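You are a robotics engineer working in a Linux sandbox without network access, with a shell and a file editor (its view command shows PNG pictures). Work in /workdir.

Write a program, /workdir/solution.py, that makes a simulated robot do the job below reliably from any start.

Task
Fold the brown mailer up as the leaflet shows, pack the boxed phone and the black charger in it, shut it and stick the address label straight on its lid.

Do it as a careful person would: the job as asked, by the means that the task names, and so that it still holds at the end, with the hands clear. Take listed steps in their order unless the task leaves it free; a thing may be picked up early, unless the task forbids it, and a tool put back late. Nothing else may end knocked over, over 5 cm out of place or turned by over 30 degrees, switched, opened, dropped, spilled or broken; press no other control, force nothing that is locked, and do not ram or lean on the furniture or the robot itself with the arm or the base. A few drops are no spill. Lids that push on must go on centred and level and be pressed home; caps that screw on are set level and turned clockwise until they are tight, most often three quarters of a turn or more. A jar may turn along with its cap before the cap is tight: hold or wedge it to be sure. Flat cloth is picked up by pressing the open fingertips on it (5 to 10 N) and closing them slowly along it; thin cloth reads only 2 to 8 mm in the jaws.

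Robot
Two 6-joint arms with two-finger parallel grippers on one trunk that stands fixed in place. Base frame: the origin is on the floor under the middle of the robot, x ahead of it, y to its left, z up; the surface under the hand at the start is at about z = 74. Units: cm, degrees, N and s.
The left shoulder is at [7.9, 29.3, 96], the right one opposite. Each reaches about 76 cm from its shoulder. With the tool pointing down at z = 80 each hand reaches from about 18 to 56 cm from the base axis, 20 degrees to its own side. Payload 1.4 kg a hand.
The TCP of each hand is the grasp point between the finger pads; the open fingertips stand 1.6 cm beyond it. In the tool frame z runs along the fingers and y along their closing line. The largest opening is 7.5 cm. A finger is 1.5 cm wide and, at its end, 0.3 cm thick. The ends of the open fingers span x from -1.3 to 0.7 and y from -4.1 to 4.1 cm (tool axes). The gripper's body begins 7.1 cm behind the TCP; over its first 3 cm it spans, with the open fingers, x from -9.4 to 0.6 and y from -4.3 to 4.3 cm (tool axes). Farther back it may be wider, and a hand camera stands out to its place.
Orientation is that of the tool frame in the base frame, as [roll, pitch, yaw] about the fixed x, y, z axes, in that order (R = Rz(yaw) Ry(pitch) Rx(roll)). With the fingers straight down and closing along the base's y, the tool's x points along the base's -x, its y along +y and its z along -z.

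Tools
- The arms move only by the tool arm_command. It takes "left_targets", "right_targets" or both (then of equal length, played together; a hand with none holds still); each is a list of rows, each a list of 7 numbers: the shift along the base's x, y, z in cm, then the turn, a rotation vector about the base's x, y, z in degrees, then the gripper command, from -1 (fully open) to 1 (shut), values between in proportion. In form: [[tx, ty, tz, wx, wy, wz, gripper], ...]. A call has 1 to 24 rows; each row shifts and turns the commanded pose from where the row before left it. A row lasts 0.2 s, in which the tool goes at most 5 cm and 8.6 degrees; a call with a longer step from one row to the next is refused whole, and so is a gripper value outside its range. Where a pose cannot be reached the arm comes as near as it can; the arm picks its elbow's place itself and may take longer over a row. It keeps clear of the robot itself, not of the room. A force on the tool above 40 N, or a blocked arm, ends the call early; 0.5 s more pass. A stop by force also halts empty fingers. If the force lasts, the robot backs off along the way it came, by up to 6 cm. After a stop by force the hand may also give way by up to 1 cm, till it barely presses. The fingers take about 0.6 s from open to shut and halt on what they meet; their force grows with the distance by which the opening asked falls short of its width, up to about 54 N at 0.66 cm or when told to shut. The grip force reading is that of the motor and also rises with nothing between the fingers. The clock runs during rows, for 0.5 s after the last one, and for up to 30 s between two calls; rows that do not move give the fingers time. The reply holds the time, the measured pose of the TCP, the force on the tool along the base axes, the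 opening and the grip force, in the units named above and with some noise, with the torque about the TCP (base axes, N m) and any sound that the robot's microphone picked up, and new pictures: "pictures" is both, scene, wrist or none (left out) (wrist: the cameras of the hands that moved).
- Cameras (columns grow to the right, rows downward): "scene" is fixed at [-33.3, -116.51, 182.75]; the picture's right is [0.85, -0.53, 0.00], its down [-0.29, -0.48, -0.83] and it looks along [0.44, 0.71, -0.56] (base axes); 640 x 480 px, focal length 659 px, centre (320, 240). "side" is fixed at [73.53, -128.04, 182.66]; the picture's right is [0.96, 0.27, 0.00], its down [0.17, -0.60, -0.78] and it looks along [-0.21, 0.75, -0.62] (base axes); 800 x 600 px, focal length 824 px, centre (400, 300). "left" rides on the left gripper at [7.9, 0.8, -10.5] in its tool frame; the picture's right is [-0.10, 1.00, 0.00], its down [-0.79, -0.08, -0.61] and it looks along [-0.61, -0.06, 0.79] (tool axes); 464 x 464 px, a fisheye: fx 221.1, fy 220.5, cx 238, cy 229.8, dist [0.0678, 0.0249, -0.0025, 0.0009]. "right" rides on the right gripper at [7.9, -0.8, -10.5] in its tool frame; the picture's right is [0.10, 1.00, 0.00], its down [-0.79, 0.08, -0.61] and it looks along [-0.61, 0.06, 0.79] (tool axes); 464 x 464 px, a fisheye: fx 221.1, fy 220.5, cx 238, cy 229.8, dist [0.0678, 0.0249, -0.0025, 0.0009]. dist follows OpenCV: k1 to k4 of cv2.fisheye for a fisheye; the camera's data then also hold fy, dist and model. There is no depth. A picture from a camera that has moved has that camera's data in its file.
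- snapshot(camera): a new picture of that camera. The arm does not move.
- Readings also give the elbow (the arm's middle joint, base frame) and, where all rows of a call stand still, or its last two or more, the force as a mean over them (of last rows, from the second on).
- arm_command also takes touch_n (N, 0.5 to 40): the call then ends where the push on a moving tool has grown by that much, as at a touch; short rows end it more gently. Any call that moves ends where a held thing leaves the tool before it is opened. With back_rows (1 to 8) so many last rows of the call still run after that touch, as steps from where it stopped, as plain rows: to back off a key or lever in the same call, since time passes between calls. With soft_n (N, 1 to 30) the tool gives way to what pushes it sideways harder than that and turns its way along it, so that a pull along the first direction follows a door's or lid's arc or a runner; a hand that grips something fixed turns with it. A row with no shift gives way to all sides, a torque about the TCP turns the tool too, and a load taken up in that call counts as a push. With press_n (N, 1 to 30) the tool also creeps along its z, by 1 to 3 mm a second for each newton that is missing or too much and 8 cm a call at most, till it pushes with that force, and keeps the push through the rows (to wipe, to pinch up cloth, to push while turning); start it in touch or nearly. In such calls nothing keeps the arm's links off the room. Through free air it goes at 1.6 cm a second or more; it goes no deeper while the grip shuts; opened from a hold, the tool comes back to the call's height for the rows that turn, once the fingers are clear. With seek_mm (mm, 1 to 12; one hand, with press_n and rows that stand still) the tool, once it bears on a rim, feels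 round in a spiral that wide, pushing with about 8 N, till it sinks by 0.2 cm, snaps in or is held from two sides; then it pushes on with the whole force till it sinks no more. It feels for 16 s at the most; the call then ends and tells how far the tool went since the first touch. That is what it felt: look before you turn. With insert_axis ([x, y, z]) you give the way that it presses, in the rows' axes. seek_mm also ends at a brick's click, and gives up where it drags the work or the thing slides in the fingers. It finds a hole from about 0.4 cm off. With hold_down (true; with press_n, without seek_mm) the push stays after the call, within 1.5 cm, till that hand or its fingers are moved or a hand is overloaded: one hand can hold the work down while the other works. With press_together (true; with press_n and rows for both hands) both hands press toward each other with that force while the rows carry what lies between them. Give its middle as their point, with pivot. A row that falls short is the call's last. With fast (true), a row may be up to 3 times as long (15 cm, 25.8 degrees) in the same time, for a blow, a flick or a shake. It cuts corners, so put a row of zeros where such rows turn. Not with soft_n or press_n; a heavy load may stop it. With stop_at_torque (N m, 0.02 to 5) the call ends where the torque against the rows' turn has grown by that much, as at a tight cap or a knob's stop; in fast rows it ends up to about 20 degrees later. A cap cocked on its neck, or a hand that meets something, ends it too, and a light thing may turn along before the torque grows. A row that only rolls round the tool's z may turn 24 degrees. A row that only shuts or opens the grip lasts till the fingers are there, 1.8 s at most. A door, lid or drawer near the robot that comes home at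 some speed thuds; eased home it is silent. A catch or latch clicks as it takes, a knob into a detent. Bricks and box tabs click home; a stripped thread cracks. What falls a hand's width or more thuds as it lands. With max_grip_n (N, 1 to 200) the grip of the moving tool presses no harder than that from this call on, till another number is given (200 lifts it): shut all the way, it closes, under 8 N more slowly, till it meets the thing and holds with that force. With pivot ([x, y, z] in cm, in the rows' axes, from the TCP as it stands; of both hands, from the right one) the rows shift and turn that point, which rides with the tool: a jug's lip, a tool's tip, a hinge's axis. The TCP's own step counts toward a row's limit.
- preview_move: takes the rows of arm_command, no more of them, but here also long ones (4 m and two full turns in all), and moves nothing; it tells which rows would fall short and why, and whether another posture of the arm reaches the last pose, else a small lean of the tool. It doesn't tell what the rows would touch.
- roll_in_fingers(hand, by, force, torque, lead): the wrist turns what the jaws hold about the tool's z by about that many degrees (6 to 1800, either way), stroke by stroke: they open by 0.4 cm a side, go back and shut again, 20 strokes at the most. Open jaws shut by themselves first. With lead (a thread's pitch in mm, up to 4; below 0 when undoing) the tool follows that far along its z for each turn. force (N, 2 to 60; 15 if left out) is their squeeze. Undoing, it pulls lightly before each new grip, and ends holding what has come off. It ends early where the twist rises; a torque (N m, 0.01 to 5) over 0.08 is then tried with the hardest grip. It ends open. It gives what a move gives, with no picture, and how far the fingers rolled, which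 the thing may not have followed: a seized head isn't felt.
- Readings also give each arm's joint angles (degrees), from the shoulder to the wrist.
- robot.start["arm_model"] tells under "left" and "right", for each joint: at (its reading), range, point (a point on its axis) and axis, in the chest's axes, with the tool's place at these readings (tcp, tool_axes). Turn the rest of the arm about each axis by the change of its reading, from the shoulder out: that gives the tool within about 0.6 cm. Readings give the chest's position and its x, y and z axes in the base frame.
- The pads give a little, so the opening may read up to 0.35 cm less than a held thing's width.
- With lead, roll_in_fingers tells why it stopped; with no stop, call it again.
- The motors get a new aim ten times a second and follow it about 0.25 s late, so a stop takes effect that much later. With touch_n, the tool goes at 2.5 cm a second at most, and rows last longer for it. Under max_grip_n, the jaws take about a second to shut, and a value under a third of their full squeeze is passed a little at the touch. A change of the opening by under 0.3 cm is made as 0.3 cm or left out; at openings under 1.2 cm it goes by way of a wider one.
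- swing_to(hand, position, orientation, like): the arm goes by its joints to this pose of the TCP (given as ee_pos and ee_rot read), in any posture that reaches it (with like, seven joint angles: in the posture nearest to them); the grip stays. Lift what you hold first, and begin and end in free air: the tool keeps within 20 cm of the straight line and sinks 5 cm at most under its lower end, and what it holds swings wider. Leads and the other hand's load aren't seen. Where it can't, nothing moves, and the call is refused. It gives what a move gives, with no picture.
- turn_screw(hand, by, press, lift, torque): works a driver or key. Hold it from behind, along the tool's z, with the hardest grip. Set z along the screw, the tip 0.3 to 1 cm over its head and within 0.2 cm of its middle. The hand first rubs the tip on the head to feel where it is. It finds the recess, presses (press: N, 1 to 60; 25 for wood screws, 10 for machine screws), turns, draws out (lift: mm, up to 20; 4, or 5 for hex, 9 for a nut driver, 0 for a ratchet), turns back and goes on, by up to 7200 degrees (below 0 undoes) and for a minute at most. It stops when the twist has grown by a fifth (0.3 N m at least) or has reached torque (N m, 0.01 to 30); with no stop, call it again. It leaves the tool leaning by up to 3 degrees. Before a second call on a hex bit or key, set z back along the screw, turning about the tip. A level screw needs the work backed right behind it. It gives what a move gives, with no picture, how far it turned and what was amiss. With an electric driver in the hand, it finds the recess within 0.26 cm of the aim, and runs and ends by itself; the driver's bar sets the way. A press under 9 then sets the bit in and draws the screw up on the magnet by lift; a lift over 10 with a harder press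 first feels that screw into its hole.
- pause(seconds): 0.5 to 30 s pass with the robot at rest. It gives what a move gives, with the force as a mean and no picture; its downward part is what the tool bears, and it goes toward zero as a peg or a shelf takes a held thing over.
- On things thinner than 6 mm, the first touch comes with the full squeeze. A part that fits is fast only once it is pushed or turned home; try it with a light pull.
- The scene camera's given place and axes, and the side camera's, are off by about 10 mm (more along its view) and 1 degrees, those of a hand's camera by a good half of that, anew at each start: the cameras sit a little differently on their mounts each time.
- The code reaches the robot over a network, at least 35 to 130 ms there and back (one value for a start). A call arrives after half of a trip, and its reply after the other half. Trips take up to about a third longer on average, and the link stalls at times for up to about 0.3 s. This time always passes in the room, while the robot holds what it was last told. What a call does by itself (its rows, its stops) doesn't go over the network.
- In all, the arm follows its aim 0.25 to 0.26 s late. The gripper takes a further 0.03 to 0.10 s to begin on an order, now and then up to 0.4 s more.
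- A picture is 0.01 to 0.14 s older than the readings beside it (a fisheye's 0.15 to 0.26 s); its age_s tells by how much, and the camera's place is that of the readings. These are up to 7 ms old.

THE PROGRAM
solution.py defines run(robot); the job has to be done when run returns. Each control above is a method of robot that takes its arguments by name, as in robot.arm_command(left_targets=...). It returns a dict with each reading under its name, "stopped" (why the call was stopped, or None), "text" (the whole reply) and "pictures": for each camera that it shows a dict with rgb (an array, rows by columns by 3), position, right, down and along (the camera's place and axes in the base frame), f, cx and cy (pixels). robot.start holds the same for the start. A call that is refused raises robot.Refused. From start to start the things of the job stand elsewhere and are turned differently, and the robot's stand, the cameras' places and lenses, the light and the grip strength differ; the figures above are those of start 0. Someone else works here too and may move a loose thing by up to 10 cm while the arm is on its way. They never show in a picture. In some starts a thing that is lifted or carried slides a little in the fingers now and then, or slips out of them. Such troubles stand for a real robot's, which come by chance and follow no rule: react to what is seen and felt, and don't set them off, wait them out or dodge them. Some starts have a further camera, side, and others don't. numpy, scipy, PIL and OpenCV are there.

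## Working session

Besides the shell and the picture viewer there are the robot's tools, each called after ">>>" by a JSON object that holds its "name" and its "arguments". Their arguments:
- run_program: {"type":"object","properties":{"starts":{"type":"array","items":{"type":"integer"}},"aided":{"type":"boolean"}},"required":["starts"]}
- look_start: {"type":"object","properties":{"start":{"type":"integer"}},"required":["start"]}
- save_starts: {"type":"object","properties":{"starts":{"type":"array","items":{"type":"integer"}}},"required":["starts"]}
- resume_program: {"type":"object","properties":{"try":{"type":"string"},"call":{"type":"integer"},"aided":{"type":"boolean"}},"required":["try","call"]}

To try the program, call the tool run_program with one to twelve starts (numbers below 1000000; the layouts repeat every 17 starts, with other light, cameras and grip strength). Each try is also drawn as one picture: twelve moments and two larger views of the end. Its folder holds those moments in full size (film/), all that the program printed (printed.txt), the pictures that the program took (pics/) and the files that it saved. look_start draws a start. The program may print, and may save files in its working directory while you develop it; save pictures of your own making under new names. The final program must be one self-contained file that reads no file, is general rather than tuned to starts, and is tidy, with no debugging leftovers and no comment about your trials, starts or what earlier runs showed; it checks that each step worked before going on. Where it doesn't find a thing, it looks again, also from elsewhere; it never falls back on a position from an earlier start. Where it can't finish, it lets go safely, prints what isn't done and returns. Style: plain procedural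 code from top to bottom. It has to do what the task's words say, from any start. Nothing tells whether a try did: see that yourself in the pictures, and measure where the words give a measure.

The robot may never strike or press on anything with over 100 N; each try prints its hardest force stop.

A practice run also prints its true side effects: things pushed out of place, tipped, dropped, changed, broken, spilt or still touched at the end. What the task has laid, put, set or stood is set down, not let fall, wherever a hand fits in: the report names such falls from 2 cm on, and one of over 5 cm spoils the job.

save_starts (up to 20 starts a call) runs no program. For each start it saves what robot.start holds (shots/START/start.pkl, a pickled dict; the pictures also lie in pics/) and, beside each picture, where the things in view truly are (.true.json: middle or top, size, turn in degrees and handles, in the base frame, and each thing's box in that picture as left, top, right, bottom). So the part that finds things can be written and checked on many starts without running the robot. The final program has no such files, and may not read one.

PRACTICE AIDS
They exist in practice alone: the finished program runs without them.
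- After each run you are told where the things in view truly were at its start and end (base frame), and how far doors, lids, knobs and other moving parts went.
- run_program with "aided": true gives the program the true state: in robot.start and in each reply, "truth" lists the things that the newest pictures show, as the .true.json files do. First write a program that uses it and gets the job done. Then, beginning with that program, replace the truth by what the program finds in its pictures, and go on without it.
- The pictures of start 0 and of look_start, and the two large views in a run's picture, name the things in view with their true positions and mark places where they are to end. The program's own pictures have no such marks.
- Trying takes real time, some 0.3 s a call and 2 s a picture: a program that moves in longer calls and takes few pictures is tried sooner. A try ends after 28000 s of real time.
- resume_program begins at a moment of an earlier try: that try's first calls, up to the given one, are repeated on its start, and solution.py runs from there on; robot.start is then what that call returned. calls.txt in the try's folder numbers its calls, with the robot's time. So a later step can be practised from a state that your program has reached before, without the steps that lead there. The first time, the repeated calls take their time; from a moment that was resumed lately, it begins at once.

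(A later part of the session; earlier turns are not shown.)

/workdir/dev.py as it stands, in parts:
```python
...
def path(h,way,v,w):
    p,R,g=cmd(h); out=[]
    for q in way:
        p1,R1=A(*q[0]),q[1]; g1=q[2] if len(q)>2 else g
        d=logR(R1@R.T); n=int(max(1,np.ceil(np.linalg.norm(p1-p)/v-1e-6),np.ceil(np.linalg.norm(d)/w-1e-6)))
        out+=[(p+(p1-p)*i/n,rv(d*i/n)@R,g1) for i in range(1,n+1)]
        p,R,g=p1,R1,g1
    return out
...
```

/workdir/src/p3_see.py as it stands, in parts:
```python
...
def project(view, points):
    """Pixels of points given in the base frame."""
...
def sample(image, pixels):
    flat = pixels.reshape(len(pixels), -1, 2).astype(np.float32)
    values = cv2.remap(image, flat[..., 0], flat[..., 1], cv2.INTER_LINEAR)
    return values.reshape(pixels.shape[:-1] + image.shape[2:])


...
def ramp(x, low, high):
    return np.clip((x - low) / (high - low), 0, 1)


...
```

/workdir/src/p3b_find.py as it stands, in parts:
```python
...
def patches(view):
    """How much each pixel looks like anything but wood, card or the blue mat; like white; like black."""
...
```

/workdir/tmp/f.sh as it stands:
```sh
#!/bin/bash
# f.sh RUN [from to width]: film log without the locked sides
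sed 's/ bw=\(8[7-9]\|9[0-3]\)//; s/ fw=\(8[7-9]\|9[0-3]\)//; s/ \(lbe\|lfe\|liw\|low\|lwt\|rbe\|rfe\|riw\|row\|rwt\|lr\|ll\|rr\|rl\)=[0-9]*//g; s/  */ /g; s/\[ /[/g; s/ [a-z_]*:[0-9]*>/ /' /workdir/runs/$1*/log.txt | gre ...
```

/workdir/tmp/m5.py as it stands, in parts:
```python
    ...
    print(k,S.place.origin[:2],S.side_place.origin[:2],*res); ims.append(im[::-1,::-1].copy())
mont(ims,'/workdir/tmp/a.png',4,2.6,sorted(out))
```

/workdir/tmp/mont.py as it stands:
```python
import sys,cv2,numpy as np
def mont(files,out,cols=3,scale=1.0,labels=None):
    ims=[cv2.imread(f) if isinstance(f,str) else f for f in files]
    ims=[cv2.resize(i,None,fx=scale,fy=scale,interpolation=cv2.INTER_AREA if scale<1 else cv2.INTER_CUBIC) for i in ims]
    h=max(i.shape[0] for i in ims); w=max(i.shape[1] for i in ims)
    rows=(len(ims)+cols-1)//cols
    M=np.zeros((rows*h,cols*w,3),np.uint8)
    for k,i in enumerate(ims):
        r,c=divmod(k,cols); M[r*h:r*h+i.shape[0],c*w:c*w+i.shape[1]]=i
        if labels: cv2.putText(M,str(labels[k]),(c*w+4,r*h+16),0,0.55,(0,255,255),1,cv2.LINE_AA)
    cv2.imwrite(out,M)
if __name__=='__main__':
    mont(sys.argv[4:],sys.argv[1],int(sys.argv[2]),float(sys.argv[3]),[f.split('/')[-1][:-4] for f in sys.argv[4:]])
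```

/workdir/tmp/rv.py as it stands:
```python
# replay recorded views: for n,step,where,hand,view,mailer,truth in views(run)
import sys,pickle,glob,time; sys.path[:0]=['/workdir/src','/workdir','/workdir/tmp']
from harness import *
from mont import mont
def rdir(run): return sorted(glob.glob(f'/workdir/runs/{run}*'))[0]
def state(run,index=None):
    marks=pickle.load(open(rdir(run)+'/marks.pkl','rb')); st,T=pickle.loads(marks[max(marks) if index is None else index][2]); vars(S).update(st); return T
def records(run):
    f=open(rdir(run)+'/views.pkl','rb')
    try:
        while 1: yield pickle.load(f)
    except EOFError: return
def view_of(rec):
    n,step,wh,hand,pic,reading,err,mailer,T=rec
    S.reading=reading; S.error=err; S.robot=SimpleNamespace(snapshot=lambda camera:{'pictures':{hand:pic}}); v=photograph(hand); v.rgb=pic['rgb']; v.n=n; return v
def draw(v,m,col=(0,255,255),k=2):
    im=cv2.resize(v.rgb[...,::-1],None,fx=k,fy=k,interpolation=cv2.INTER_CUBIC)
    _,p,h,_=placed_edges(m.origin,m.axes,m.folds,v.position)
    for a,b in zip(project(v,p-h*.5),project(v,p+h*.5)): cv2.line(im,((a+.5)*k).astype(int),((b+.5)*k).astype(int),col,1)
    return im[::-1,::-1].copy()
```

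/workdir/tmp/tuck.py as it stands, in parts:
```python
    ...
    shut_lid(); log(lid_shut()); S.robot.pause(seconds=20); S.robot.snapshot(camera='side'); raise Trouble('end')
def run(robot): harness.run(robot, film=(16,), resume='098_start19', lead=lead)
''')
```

```bash
cd /workdir; tmp/f.sh 107 1 200 | cut -c1-230
```

```text
resumed 16 0.0
#615 take_flap:63 R[3.5 4.8 18.6] w5.05 g0 F[-2 -1 -1] 
#616 take_flap:64 R[3.7 4.7 18.9] w0.20 g59 F[0 -2 0] 
#617 take_flap:67 R[3.7 4.9 18.8] w0.20 g59 F[1 1 3] 
#618 fold_wing:82 L[5.5 11.2 12.5] w6.95 g0 F[-3 -1 0] 
#619 fold_wing:83 L[5.3 6.3 12.8] w2.00 g2 F[1 5 1] 
#620 fold_wing:84 L[6.1 6.1 12.9] w0.88 g52 F[-3 8 0] 
#621 fold_wing:85 L[3.1 13.5 12.3] w7.50 g0 F[2 0 0] 
#622 let_go:52 R[4.1 5.6 18.9] w0.20 g59 F[-1 0 0] 
#623 let_go:54 R[4.1 5.6 18.9] w4.00 g0 F[-1 0 -1] 
#624 let_go:55 R[-0.4 8.5 24.5] w4.00 g0 F[2 1 0] 
 LOOK 38.4,-3.3,-3 z-0.0 m0.64 1s bk=89 flap=47 lw=90 lw=92 rw=91 rw=92 | T M(38.1,-3.3,-3,t0) fw=90 llw=93 rlw=93 tf=46
== 16 tuck the flap in @629
#630 tuck_flap:130 R[7.4 0.1 22.1] w7.10 g0 F[-4 -4 -2] 
#631 follow:104 R[4.5 -0.1 19.2] w7.10 g0 F[1 1 2] 
#632 follow:104 R[3.5 -0.1 17.9] w6.30 g0 F[2 0 3] 
#633 follow:104 R[2.9 -0.1 16.8] w5.00 g0 F[1 0 6] 
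#634 follow:104 R[1.6 -0.2 14.9] w4.00 g0 F[-1 -1 4] 
#635 follow:104 R[0.8 -0.2 13.7] w4.00 g1 F[2 0 5] 
#636 follow:104 R[0.2 -0.3 12.9] w4.08 g3 F[2 0 4] 
#637 follow:104 R[-0.7 -0.3 11.8] w4.42 g2 F[1 0 4] 
#638 follow:104 R[-1.4 -0.2 10.5] w4.17 g4 F[-1 1 6] 
#639 follow:104 R[-1.8 -0.2 9.5] w4.17 g4 F[-2 0 6] 
#640 follow:104 R[-1.8 -0.3 8.7] w4.10 g3 F[0 0 1] STOP stopped in row 2 (right hand): the held thing left the tool; the commanded pose is now the 
#641 follow:104 R[-2.1 -0.2 8. ] w4.15 g4 F[1 2 4] 
#642 follow:104 R[-3. 0.2 7.2] w5.55 g0 F[-1 0 2] 
#643 follow:104 R[-3.6 0.4 6.8] w6.97 g1 F[2 0 2] 
#644 tuck_flap:136 R[-2.1 0.1 9.9] w6.95 g0 F[-1 -1 -1] 
 LOOK 38.7,-3.5,-3 z0.0 m0.68 2s bk=90 flap=108 lw=91 lw=93 lid=82 rw=90 rw=94 | T M(38.4,-3.5,-4,t0) fw=89 l=80 llw=93 rlw=93 tf=98
 done cpu 2s M(38.4,-3.5,-4,t0) l=80 llw=93 rlw=93 tf=98
== 17 shut the lid @649
#650 shut_lid:149 R[-2.2 -0. 11.1] w0.00 g40 F[1 1 1] 
#651 shut_lid:150 R[-3.3 0.3 6.6] w0.00 g40 F[0 0 7] 
#652 shut_lid:151 R[-2.7 0.2 9.4] w0.00 g41 F[0 0 -2] 
 LOOK 38.7,-3.5,-3 z0.0 m0.67 1s bk=90 flap=109 lw=90 lw=93 lid=90 rw=91 rw=94 | T M(38.4,-3.5,-4,t0) fw=89 l=91 llw=93 rlw=93 tf=88
 done cpu 1s M(38.4,-3.5,-4,t0) l=91 llw=93 rlw=93 tf=88
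== 18 turn the box @657
#658 spot:82 L[-4.6 30.2 19.8] w0.00 g41 F[2 -1 0] R[-2.1 17.2 18.8] w0.00 g40 F[0 1 -1] M(38.4,-3.5,-4,t0) l=91 llw=93 rlw=93 tf=88
#661 turn_box:56 L[0.4 12.9 3.8] w0.00 g41 F[1 -1 1] R[0.3 12.5 4.1] w0.00 g40 F[0 0 1] M(38.4,-3.5,-4,t0) l=91 llw=93 rlw=93 tf=88
#663 turn_box:57 L[-0.5 10.5 3.4] w0.00 g41 F[-1 1 1] R[-0.1 10.2 3.7] w0.00 g40 F[-4 -1 1] M(38.4,-3.5,-4,t0) l=91 llw=93 rlw=93 tf=88
#665 turn_box:60 L[-0.3 10. 3.6] w0.00 g41 F[-2 8 1] R[-0.1 9.9 3.8] w0.00 g40 F[-2 -7 0] M(38.4,-3.5,-4,t0) l=91 llw=93 rlw=93 tf=88
#667 turn_box:60 L[-1.3 9.7 3.5] w0.00 g42 F[-2 6 2] R[0.2 10.1 3.8] w0.00 g40 F[0 -8 2] M(38.7,-3.4,-5,t0) l=91 llw=93 rlw=93 tf=88
#669 turn_box:60 L[-0.9 9.6 3.4] w0.00 g42 F[-5 9 3] R[0.5 10.2 3.8] w0.00 g40 F[0 -9 1] M(39.7,-3.1,-10,t0) l=91 llw=93 rlw=93 tf=88
#671 turn_box:60 L[-0.9 9.6 3.5] w0.00 g41 F[-1 7 3] R[0.6 10.1 3.7] w0.00 g40 F[0 -9 2] M(40.4,-2.8,-14,t0) l=91 llw=93 rlw=93 tf=88
#673 turn_box:60 L[-0.7 9.6 3.5] w0.00 g42 F[-1 7 2] R[0.6 10.1 3.7] w0.00 g39 F[1 -8 2] M(41.1,-2.4,-19,t0) l=91 llw=93 rlw=93 tf=88
#675 turn_box:60 L[-0.7 9.6 3.5] w0.00 g41 F[-1 7 3] R[0.5 10.2 3.6] w0.00 g40 F[-1 -6 0] M(41.6,-2.2,-24,t0) l=91 llw=93 rlw=93 tf=88
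#677 turn_box:60 L[-0.6 9.5 3.4] w0.00 g42 F[-2 7 3] R[0.5 10.3 3.6] w0.00 g40 F[-1 -8 1] M(42.2,-1.8,-29,t0) l=91 llw=93 rlw=93 tf=88
#679 turn_box:60 L[-0.3 9.5 3.5] w0.00 g42 F[0 6 2] R[0.5 10.3 3.7] w0.00 g40 F[-2 -6 0] M(42.9,-1.6,-35,t0) l=91 llw=93 rlw=93 tf=88
#681 turn_box:60 L[-0.2 9.5 3.5] w0.00 g41 F[0 5 0] R[0.5 10.3 3.7] w0.00 g40 F[-3 -6 2] M(43.6,-1.2,-40,t0) l=91 llw=93 rlw=93 tf=88
#683 turn_box:61 L[0.2 12.3 3.7] w0.00 g41 F[2 0 0] R[0. 12.6 3.2] w0.00 g40 F[1 0 -1] M(43.6,-1.2,-40,t0) l=91 llw=93 rlw=93 tf=88
 LOOK 43.9,-0.9,-40 z-0.0 m0.67 1s bk=89 flap=85 lw=95 lw=93 lid=92 rw=96 rw=94 | T M(43.6,-1.2,-40,t0) fw=89 l=91 llw=93 rlw=93 tf=88
 done cpu 2s M(43.6,-1.2,-40,t0) l=91 llw=93 rlw=93 tf=88
== 19 take the label @690
#691 spot:82 L[-24.3 16.7 20.1] w0.00 g41 F[1 -1 1] R[6. 16.3 19.1] w0.00 g40 F[-3 -1 0] M(43.6,-1.2,-40,t0) lid=None L[39.6, 27.2, 81.5] rel[-21.3 19.2] yaw75 t0 z[81.4, 81.6] fd[42.6, 29.3, 77.7]
#694 take_label:73 L[-21.1 13. 11.5] w4.50 g0 F[0 0 0] R[6. 16.3 19.1] w0.00 g40 F[-1 -1 -2] M(43.6,-1.2,-40,t0) lid=None L[39.6, 27.2, 81.5] rel[-21.3 19.2] yaw75 t0 z[81.4, 81.6] fd[42.6, 29.3, 77.7
#697 take_label:82 L[-20.8 12.9 7.9] w4.50 g0 F[1 0 0] R[6. 16.3 19.1] w0.00 g40 F[0 -2 0] M(43.6,-1.2,-40,t0) lid=None L[39.6, 27.2, 81.5] rel[-21.3 19.2] yaw75 t0 z[81.4, 81.6] fd[42.6, 29.3, 77.7]
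#699 take_label:83 L[-20.3 15.7 7.6] w4.50 g0 F[0 -1 -1] R[6. 16.3 19.1] w0.00 g40 F[-2 -1 -1] M(43.6,-1.2,-40,t0) lid=None L[39.6, 27.2, 81.5] rel[-21.3 19.2] yaw75 t0 z[81.4, 81.6] fd[42.6, 29.3, 77
#701 take_label:84 L[-20.2 15.8 8.7] w0.03 g59 F[-3 -4 4] R[6. 16.3 19.1] w0.00 g40 F[-1 0 0] M(43.6,-1.2,-40,t0) lid=None L[39.6, 27.3, 82.4] rel[-21.4 19.3] yaw75 t0 z[81.4, 83.4] fd[42.6, 29.3, 77.
#703 take_label:86 L[-20.2 15.8 8.8] w0.03 g59 F[1 -4 1] R[6. 16.3 19.1] w0.00 g41 F[-1 0 0] M(43.6,-1.2,-40,t0) lid=None L[39.6, 27.4, 82.5] rel[-21.4 19.3] yaw75 t0 z[81.5, 83.5] fd[42.6, 29.3, 77.7
#705 take_label:86 L[-20.3 16.1 9. ] w0.03 g60 F[1 -1 0] R[6. 16.3 19.1] w0.00 g40 F[-1 0 0] M(43.6,-1.2,-40,t0) lid=None L[39.7, 27.6, 82.7] rel[-21.5 19.6] yaw75 t4 z[81.5, 84.0] fd[42.6, 29.3, 77.7
#707 take_label:86 L[-20.4 16.1 9.3] w0.03 g59 F[1 -2 0] R[6. 16.3 19.1] w0.00 g40 F[-1 0 0] M(43.6,-1.2,-40,t0) lid=None L[39.7, 27.7, 83.0] rel[-21.6 19.6] yaw75 t8 z[81.5, 84.4] fd[42.6, 29.3, 77.7
#709 take_label:86 L[-20.5 16.1 9.4] w0.03 g59 F[0 -2 2] R[6. 16.2 19.1] w0.00 g40 F[-1 0 0] M(43.6,-1.2,-40,t0) lid=None L[39.7, 27.8, 83.1] rel[-21.6 19.7] yaw75 t12 z[81.5, 84.7] fd[42.6, 29.3, 77.
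#711 take_label:87 L[-20.5 16.4 16.1] w0.03 g59 F[0 0 0] R[6. 16.2 19.1] w0.00 g40 F[0 -1 -1] M(43.6,-1.2,-40,t0) lid=None L[39.6, 28.1, 89.2] rel[-21.9 19.9] yaw76 t11 z[87.5, 91.0] fd[42.6, 29.3, 77
 done cpu 1s M(43.6,-1.2,-40,t0) lid=None L[39.6, 28.1, 89.2] rel[-21.9 19.9] yaw76 t11 z[87.5, 91.0] fd[42.6, 29.3, 77.7]
== 20 stick the label on @713
#714 stick_label:121 L[-3.1 9.9 16.5] w0.03 g59 F[-2 0 -1] R[6. 16.2 19.1] w0.00 g40 F[-1 0 0] M(43.6,-1.2,-40,t0) lid=None L[51.2, 7.9, 89.5] rel[-0. 11.9] yaw0 t13 z[87.6, 91.4] fd[42.6, 29.3, 77.7]
#716 stick_label:122 L[-3.1 9.9 16.5] w0.03 g59 F[-1 2 0] R[1.8 -0.1 14.2] w0.00 g40 F[0 0 1] M(43.6,-1.2,-40,t0) lid=None L[51.2, 7.9, 89.5] rel[-0. 11.9] yaw0 t14 z[87.6, 91.4] fd[42.6, 29.3, 77.7]
#719 stick_label:125 L[-2.5 -3.4 10.7] w0.03 g59 F[-1 1 1] R[1.8 -0.1 14.2] w0.00 g40 F[1 0 1] M(43.6,-1.2,-40,t0) lid=None L[43.2, -2.6, 83.6] rel[0.6 -1.3] yaw0 t12 z[81.8, 85.3] fd[42.6, 29.3, 77.7
LAB 0.7860998359383391 1.0 [0.39 -1.26 2.23] [-2.01 8.73 -0.29]
#722 stick_label:134 L[-2.6 -3. 10.5] w0.03 g59 F[0 0 1] R[1.8 -0.1 14.1] w0.00 g40 F[0 0 1] M(43.6,-1.2,-40,t0) lid=None L[43.4, -2.1, 83.3] rel[0.4 -0.8] yaw0 t12 z[81.5, 85.1] fd[42.6, 29.3, 77.7]
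LAB 0.7906864575019865 1.0 [0.17 -0.78 1.98] [-1.75 7.17 0.47]
#725 stick_label:134 L[-2.9 -3. 9.7] w0.03 g59 F[0 0 1] R[1.8 -0.1 14.1] w0.00 g40 F[0 0 1] M(43.6,-1.2,-40,t0) lid=None L[43.2, -1.9, 82.6] rel[0.1 -0.8] yaw0 t13 z[80.8, 84.4] fd[42.6, 29.3, 77.7]
LAB 0.8169361569014709 1.0 [-0.1 -0.71 1.27] [-0.96 6.05 0.11]
#728 stick_label:134 L[-3.1 -3.2 9.3] w0.03 g59 F[0 2 0] R[1.8 -0.1 14.1] w0.00 g40 F[0 0 1] M(43.6,-1.2,-40,t0) lid=None L[43.0, -1.9, 82.4] rel[-0. -0.9] yaw0 t12 z[80.8, 84.1] fd[42.6, 29.3, 77.7]
LAB 0.8308053744827717 1.0 [-0.24 -0.96 1.06] [-0.78 5. 0.63]
#731 stick_label:134 L[-2.8 -3.3 9.5] w0.03 g59 F[-1 2 1] R[1.8 -0.1 14.1] w0.00 g40 F[0 0 1] M(43.6,-1.2,-40,t0) lid=None L[43.1, -2.2, 82.6] rel[0.3 -1.1] yaw-1 t13 z[80.8, 84.4] fd[42.6, 29.3, 77.7
#733 stick_label:136 L[-2.8 -3.3 8.5] w0.03 g59 F[0 1 1] R[1.8 -0. 14.1] w0.00 g39 F[0 0 0] M(43.6,-1.2,-40,t0) lid=None L[43.1, -2.2, 82.0] rel[0.3 -1.1] yaw0 t8 z[80.7, 83.3] fd[42.6, 29.3, 77.7]
#735 stick_label:137 L[-2.9 -3.3 8.3] w0.03 g59 F[-1 2 1] R[1.9 -1. 7. ] w0.00 g40 F[0 -1 10] M(43.6,-1.2,-40,t0) lid=None L[43.0, -2.2, 81.7] rel[0.2 -1.2] yaw1 t2 z[80.6, 82.7] fd[42.6, 29.3, 77.7]
#737 stick_label:138 L[-2.7 -3.4 8.6] w1.52 g0 F[1 0 1] R[1.9 -1. 6.9] w0.00 g40 F[-1 0 11] M(43.6,-1.2,-40,t0) lid=None L[42.9, -2.2, 81.5] rel[0.1 -1.2] yaw1 t4 z[80.6, 82.4] fd[42.6, 29.3, 77.7]
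#739 stick_label:139 L[-5.7 -3.3 7.8] w1.52 g0 F[2 -1 -1] R[1.9 -1. 6.9] w0.00 g40 F[0 0 11] M(43.6,-1.2,-40,t0) lid=None L[42.8, -2.2, 80.9] rel[0. -1.3] yaw1 t2 z[80.6, 81.2] fd[42.6, 29.3, 77.7]
#741 stick_label:140 L[-6.8 -3.3 14.7] w1.52 g0 F[0 0 -2] R[1.9 -1. 6.9] w0.00 g40 F[-1 -1 12] M(43.6,-1.2,-40,t0) lid=None L[42.8, -2.1, 80.9] rel[-0. -1.2] yaw1 t2 z[80.6, 81.2] fd[42.6, 29.3, 77.7]
#743 stick_label:141 L[-26.5 19.6 19.9] w0.00 g43 F[-2 -1 -1] R[1.9 -1. 6.9] w0.00 g41 F[-1 0 12] M(43.6,-1.2,-40,t0) lid=None L[42.8, -2.1, 81.0] rel[-0. -1.2] yaw1 t2 z[80.6, 81.3] fd[42.6, 29.3, 77
#745 stick_label:143 L[-26.4 19.6 19.9] w0.00 g43 F[-3 0 -1] R[1.8 -1.1 6.9] w0.00 g40 F[-1 -1 9] M(43.6,-1.2,-40,t0) lid=None L[42.8, -2.1, 80.6] rel[-0. -1.2] yaw1 t3 z[80.4, 80.9] fd[42.6, 29.3, 77
#747 stick_label:144 L[-26.4 19.6 19.9] w0.00 g43 F[-2 0 0] R[1.6 -0.3 7.2] w0.00 g40 F[-1 0 -2] M(43.6,-1.2,-40,t0) lid=None L[42.8, -2.2, 80.6] rel[0. -1.3] yaw1 t3 z[80.4, 80.9] fd[42.6, 29.3, 77.7
#749 stick_label:143 L[-26.4 19.6 19.9] w0.00 g43 F[-1 0 -1] R[-3. -0.9 6.7] w0.00 g41 F[1 1 11] M(43.6,-1.2,-40,t0) lid=None L[42.8, -2.2, 80.6] rel[0. -1.3] yaw1 t3 z[80.4, 80.9] fd[42.6, 29.3, 77.7
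#751 stick_label:144 L[-26.4 19.7 19.9] w0.00 g43 F[-2 0 -1] R[-3.1 -0.4 7.2] w0.00 g40 F[-1 0 -1] M(43.6,-1.2,-40,t0) lid=None L[42.8, -2.2, 80.6] rel[0. -1.3] yaw1 t3 z[80.4, 80.9] fd[42.6, 29.3, 77
#753 stick_label:143 L[-26.4 19.7 19.9] w0.00 g42 F[-2 0 0] R[-3.2 2. 6.7] w0.00 g40 F[-2 -1 9] M(43.6,-1.2,-40,t0) lid=None L[42.8, -2.2, 80.6] rel[0. -1.3] yaw1 t3 z[80.4, 80.9] fd[42.6, 29.3, 77.7]
#755 stick_label:144 L[-26.4 19.7 20. ] w0.00 g42 F[-2 -1 -1] R[-3.4 2.5 7.5] w0.00 g40 F[1 0 -1] M(43.6,-1.2,-40,t0) lid=None L[42.8, -2.2, 80.6] rel[0. -1.3] yaw1 t3 z[80.4, 80.9] fd[42.6, 29.3, 77.
#757 stick_label:143 L[-26.4 19.7 20. ] w0.00 g43 F[-2 0 -1] R[2.4 1.9 6.9] w0.00 g41 F[-2 -1 11] M(43.6,-1.2,-40,t0) lid=None L[42.8, -2.2, 80.6] rel[0. -1.3] yaw1 t3 z[80.4, 80.9] fd[42.6, 29.3, 77.
#759 stick_label:144 L[-26.4 19.7 20. ] w0.00 g43 F[-2 0 0] R[2.3 2.2 7.7] w0.00 g40 F[-3 -2 0] M(43.6,-1.2,-40,t0) lid=None L[42.8, -2.2, 80.6] rel[0. -1.3] yaw1 t3 z[80.4, 80.9] fd[42.6, 29.3, 77.7]
#761 stick_label:143 L[-26.4 19.7 20. ] w0.00 g43 F[-1 -1 0] R[2.5 -4.1 7. ] w0.00 g40 F[-1 -1 10] M(43.6,-1.2,-40,t0) lid=None L[42.8, -2.2, 80.6] rel[0. -1.3] yaw1 t3 z[80.4, 80.8] fd[42.6, 29.3, 77
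#763 stick_label:144 L[-26.4 19.7 20. ] w0.00 g43 F[-2 0 0] R[2.4 -3.7 8. ] w0.00 g40 F[-4 -3 0] M(43.6,-1.2,-40,t0) lid=None L[42.8, -2.2, 80.6] rel[0. -1.3] yaw1 t3 z[80.4, 80.8] fd[42.6, 29.3, 77.7
#765 stick_label:143 L[-26.4 19.7 20. ] w0.00 g43 F[-2 0 0] R[-2.9 -4. 6.8] w0.00 g40 F[-2 -1 10] M(43.6,-1.2,-40,t0) lid=None L[42.8, -2.2, 80.6] rel[0. -1.3] yaw1 t3 z[80.4, 80.8] fd[42.6, 29.3, 77.
#767 stick_label:144 L[-26.4 19.7 20. ] w0.00 g42 F[-1 -1 0] R[-3. -3.5 7.4] w0.00 g40 F[0 1 -2] M(43.6,-1.2,-40,t0) lid=None L[42.8, -2.2, 80.6] rel[0. -1.3] yaw1 t3 z[80.4, 80.8] fd[42.6, 29.3, 77.7
#769 label_stuck:148 L[-26.4 19.7 20. ] w0.00 g43 F[-1 -1 0] R[0.2 -0.1 14.8] w0.00 g40 F[-1 -1 -2] M(43.6,-1.2,-40,t0) lid=None L[42.8, -2.2, 80.6] rel[0. -1.3] yaw1 t3 z[80.4, 80.8] fd[42.6, 29.3, 7
LAB 0.9519068221237431 1.0 [-0.02 -1.1 0.21] [-0.64 -0.48 1.17]
 done cpu 2s M(43.6,-1.2,-40,t0) lid=None L[42.8, -2.2, 80.6] rel[0. -1.3] yaw1 t3 z[80.4, 80.8] fd[42.6, 29.3, 77.7]
```

View /workdir/runs/107_start19/film.png

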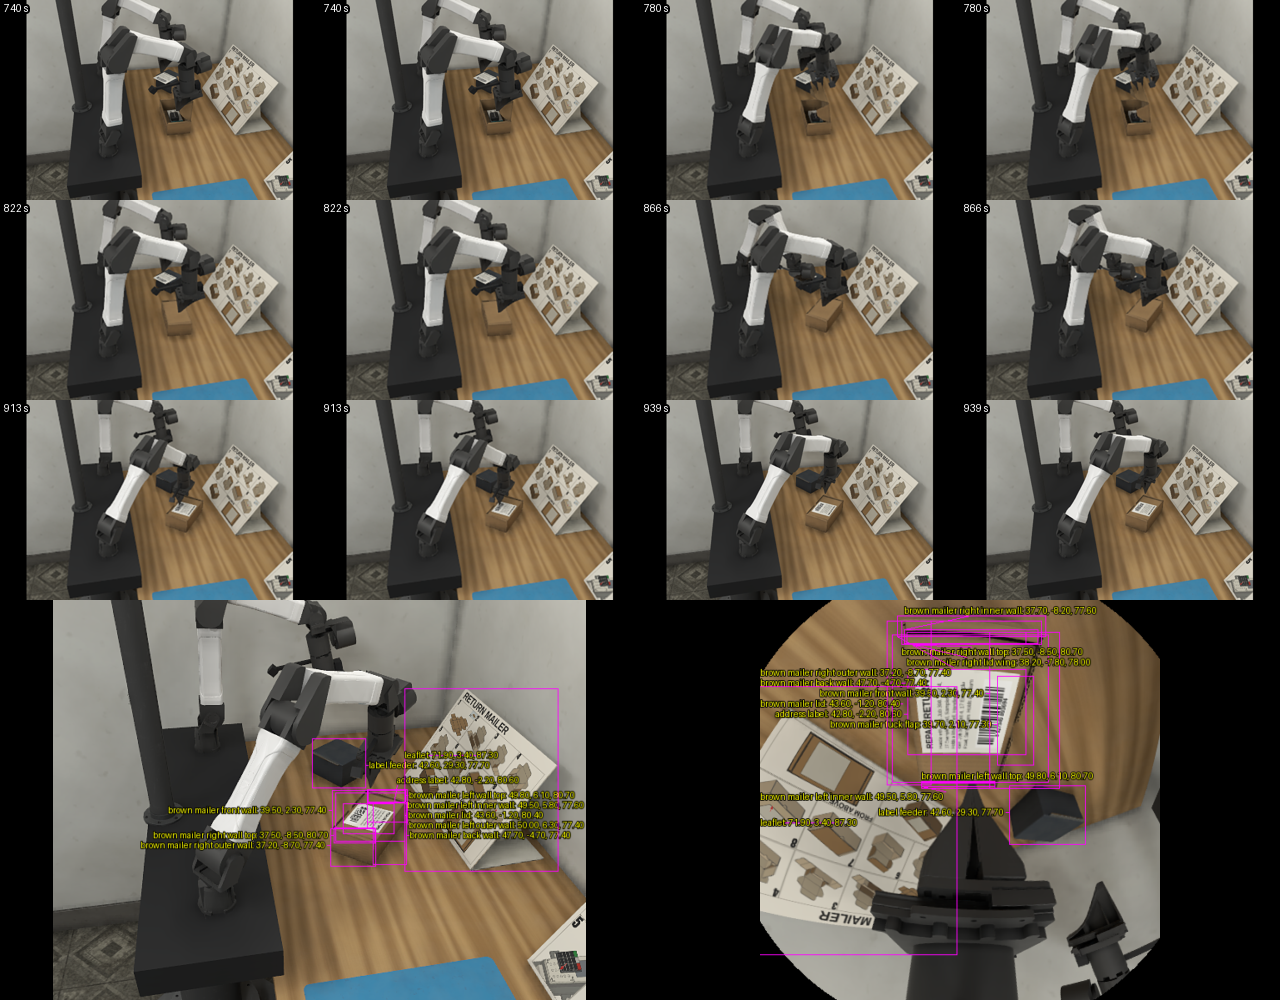

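```bash
cd /workdir; python - <<'E'
import sys; sys.path[:0]=['/workdir/tmp']
from rv import *
state('098_start19'); ims=[]
for rec in records('098_start19'):
    if 'pack' in rec[1] and 'look' in rec[2] or 'left side' in rec[1]:
        v=view_of(rec); m=rec[7]
        u,w=np.mgrid[-6:6:0.05,-10:10:0.05]
        pts=m.origin+np.dstack([u,w,np.full_like(u,3.)])@m.axes.T
        px=project(v,pts); light,brown,green=v.tones.transpose(2,0,1)
        dark=ramp(light,-.5,-.8)*ramp(brown,-.2,-.35)
        a=sample(v.rgb[...,::-1].copy(),px); b=np.dstack([sample((x*v.open).astype(np.float32),px) for x in (dark,patches(v)[1],0*dark)])
        ims.append(np.vstack([a,(b*255).astype(np.uint8)])); print(rec[0],rec[1],rec[3])
mont(ims[-6:],'/workdir/tmp/a.png',6,0.7,['']*6)
E
```

```text
506 pack the phone left
507 pack the phone right
538 pack the charger left
539 pack the charger right
```

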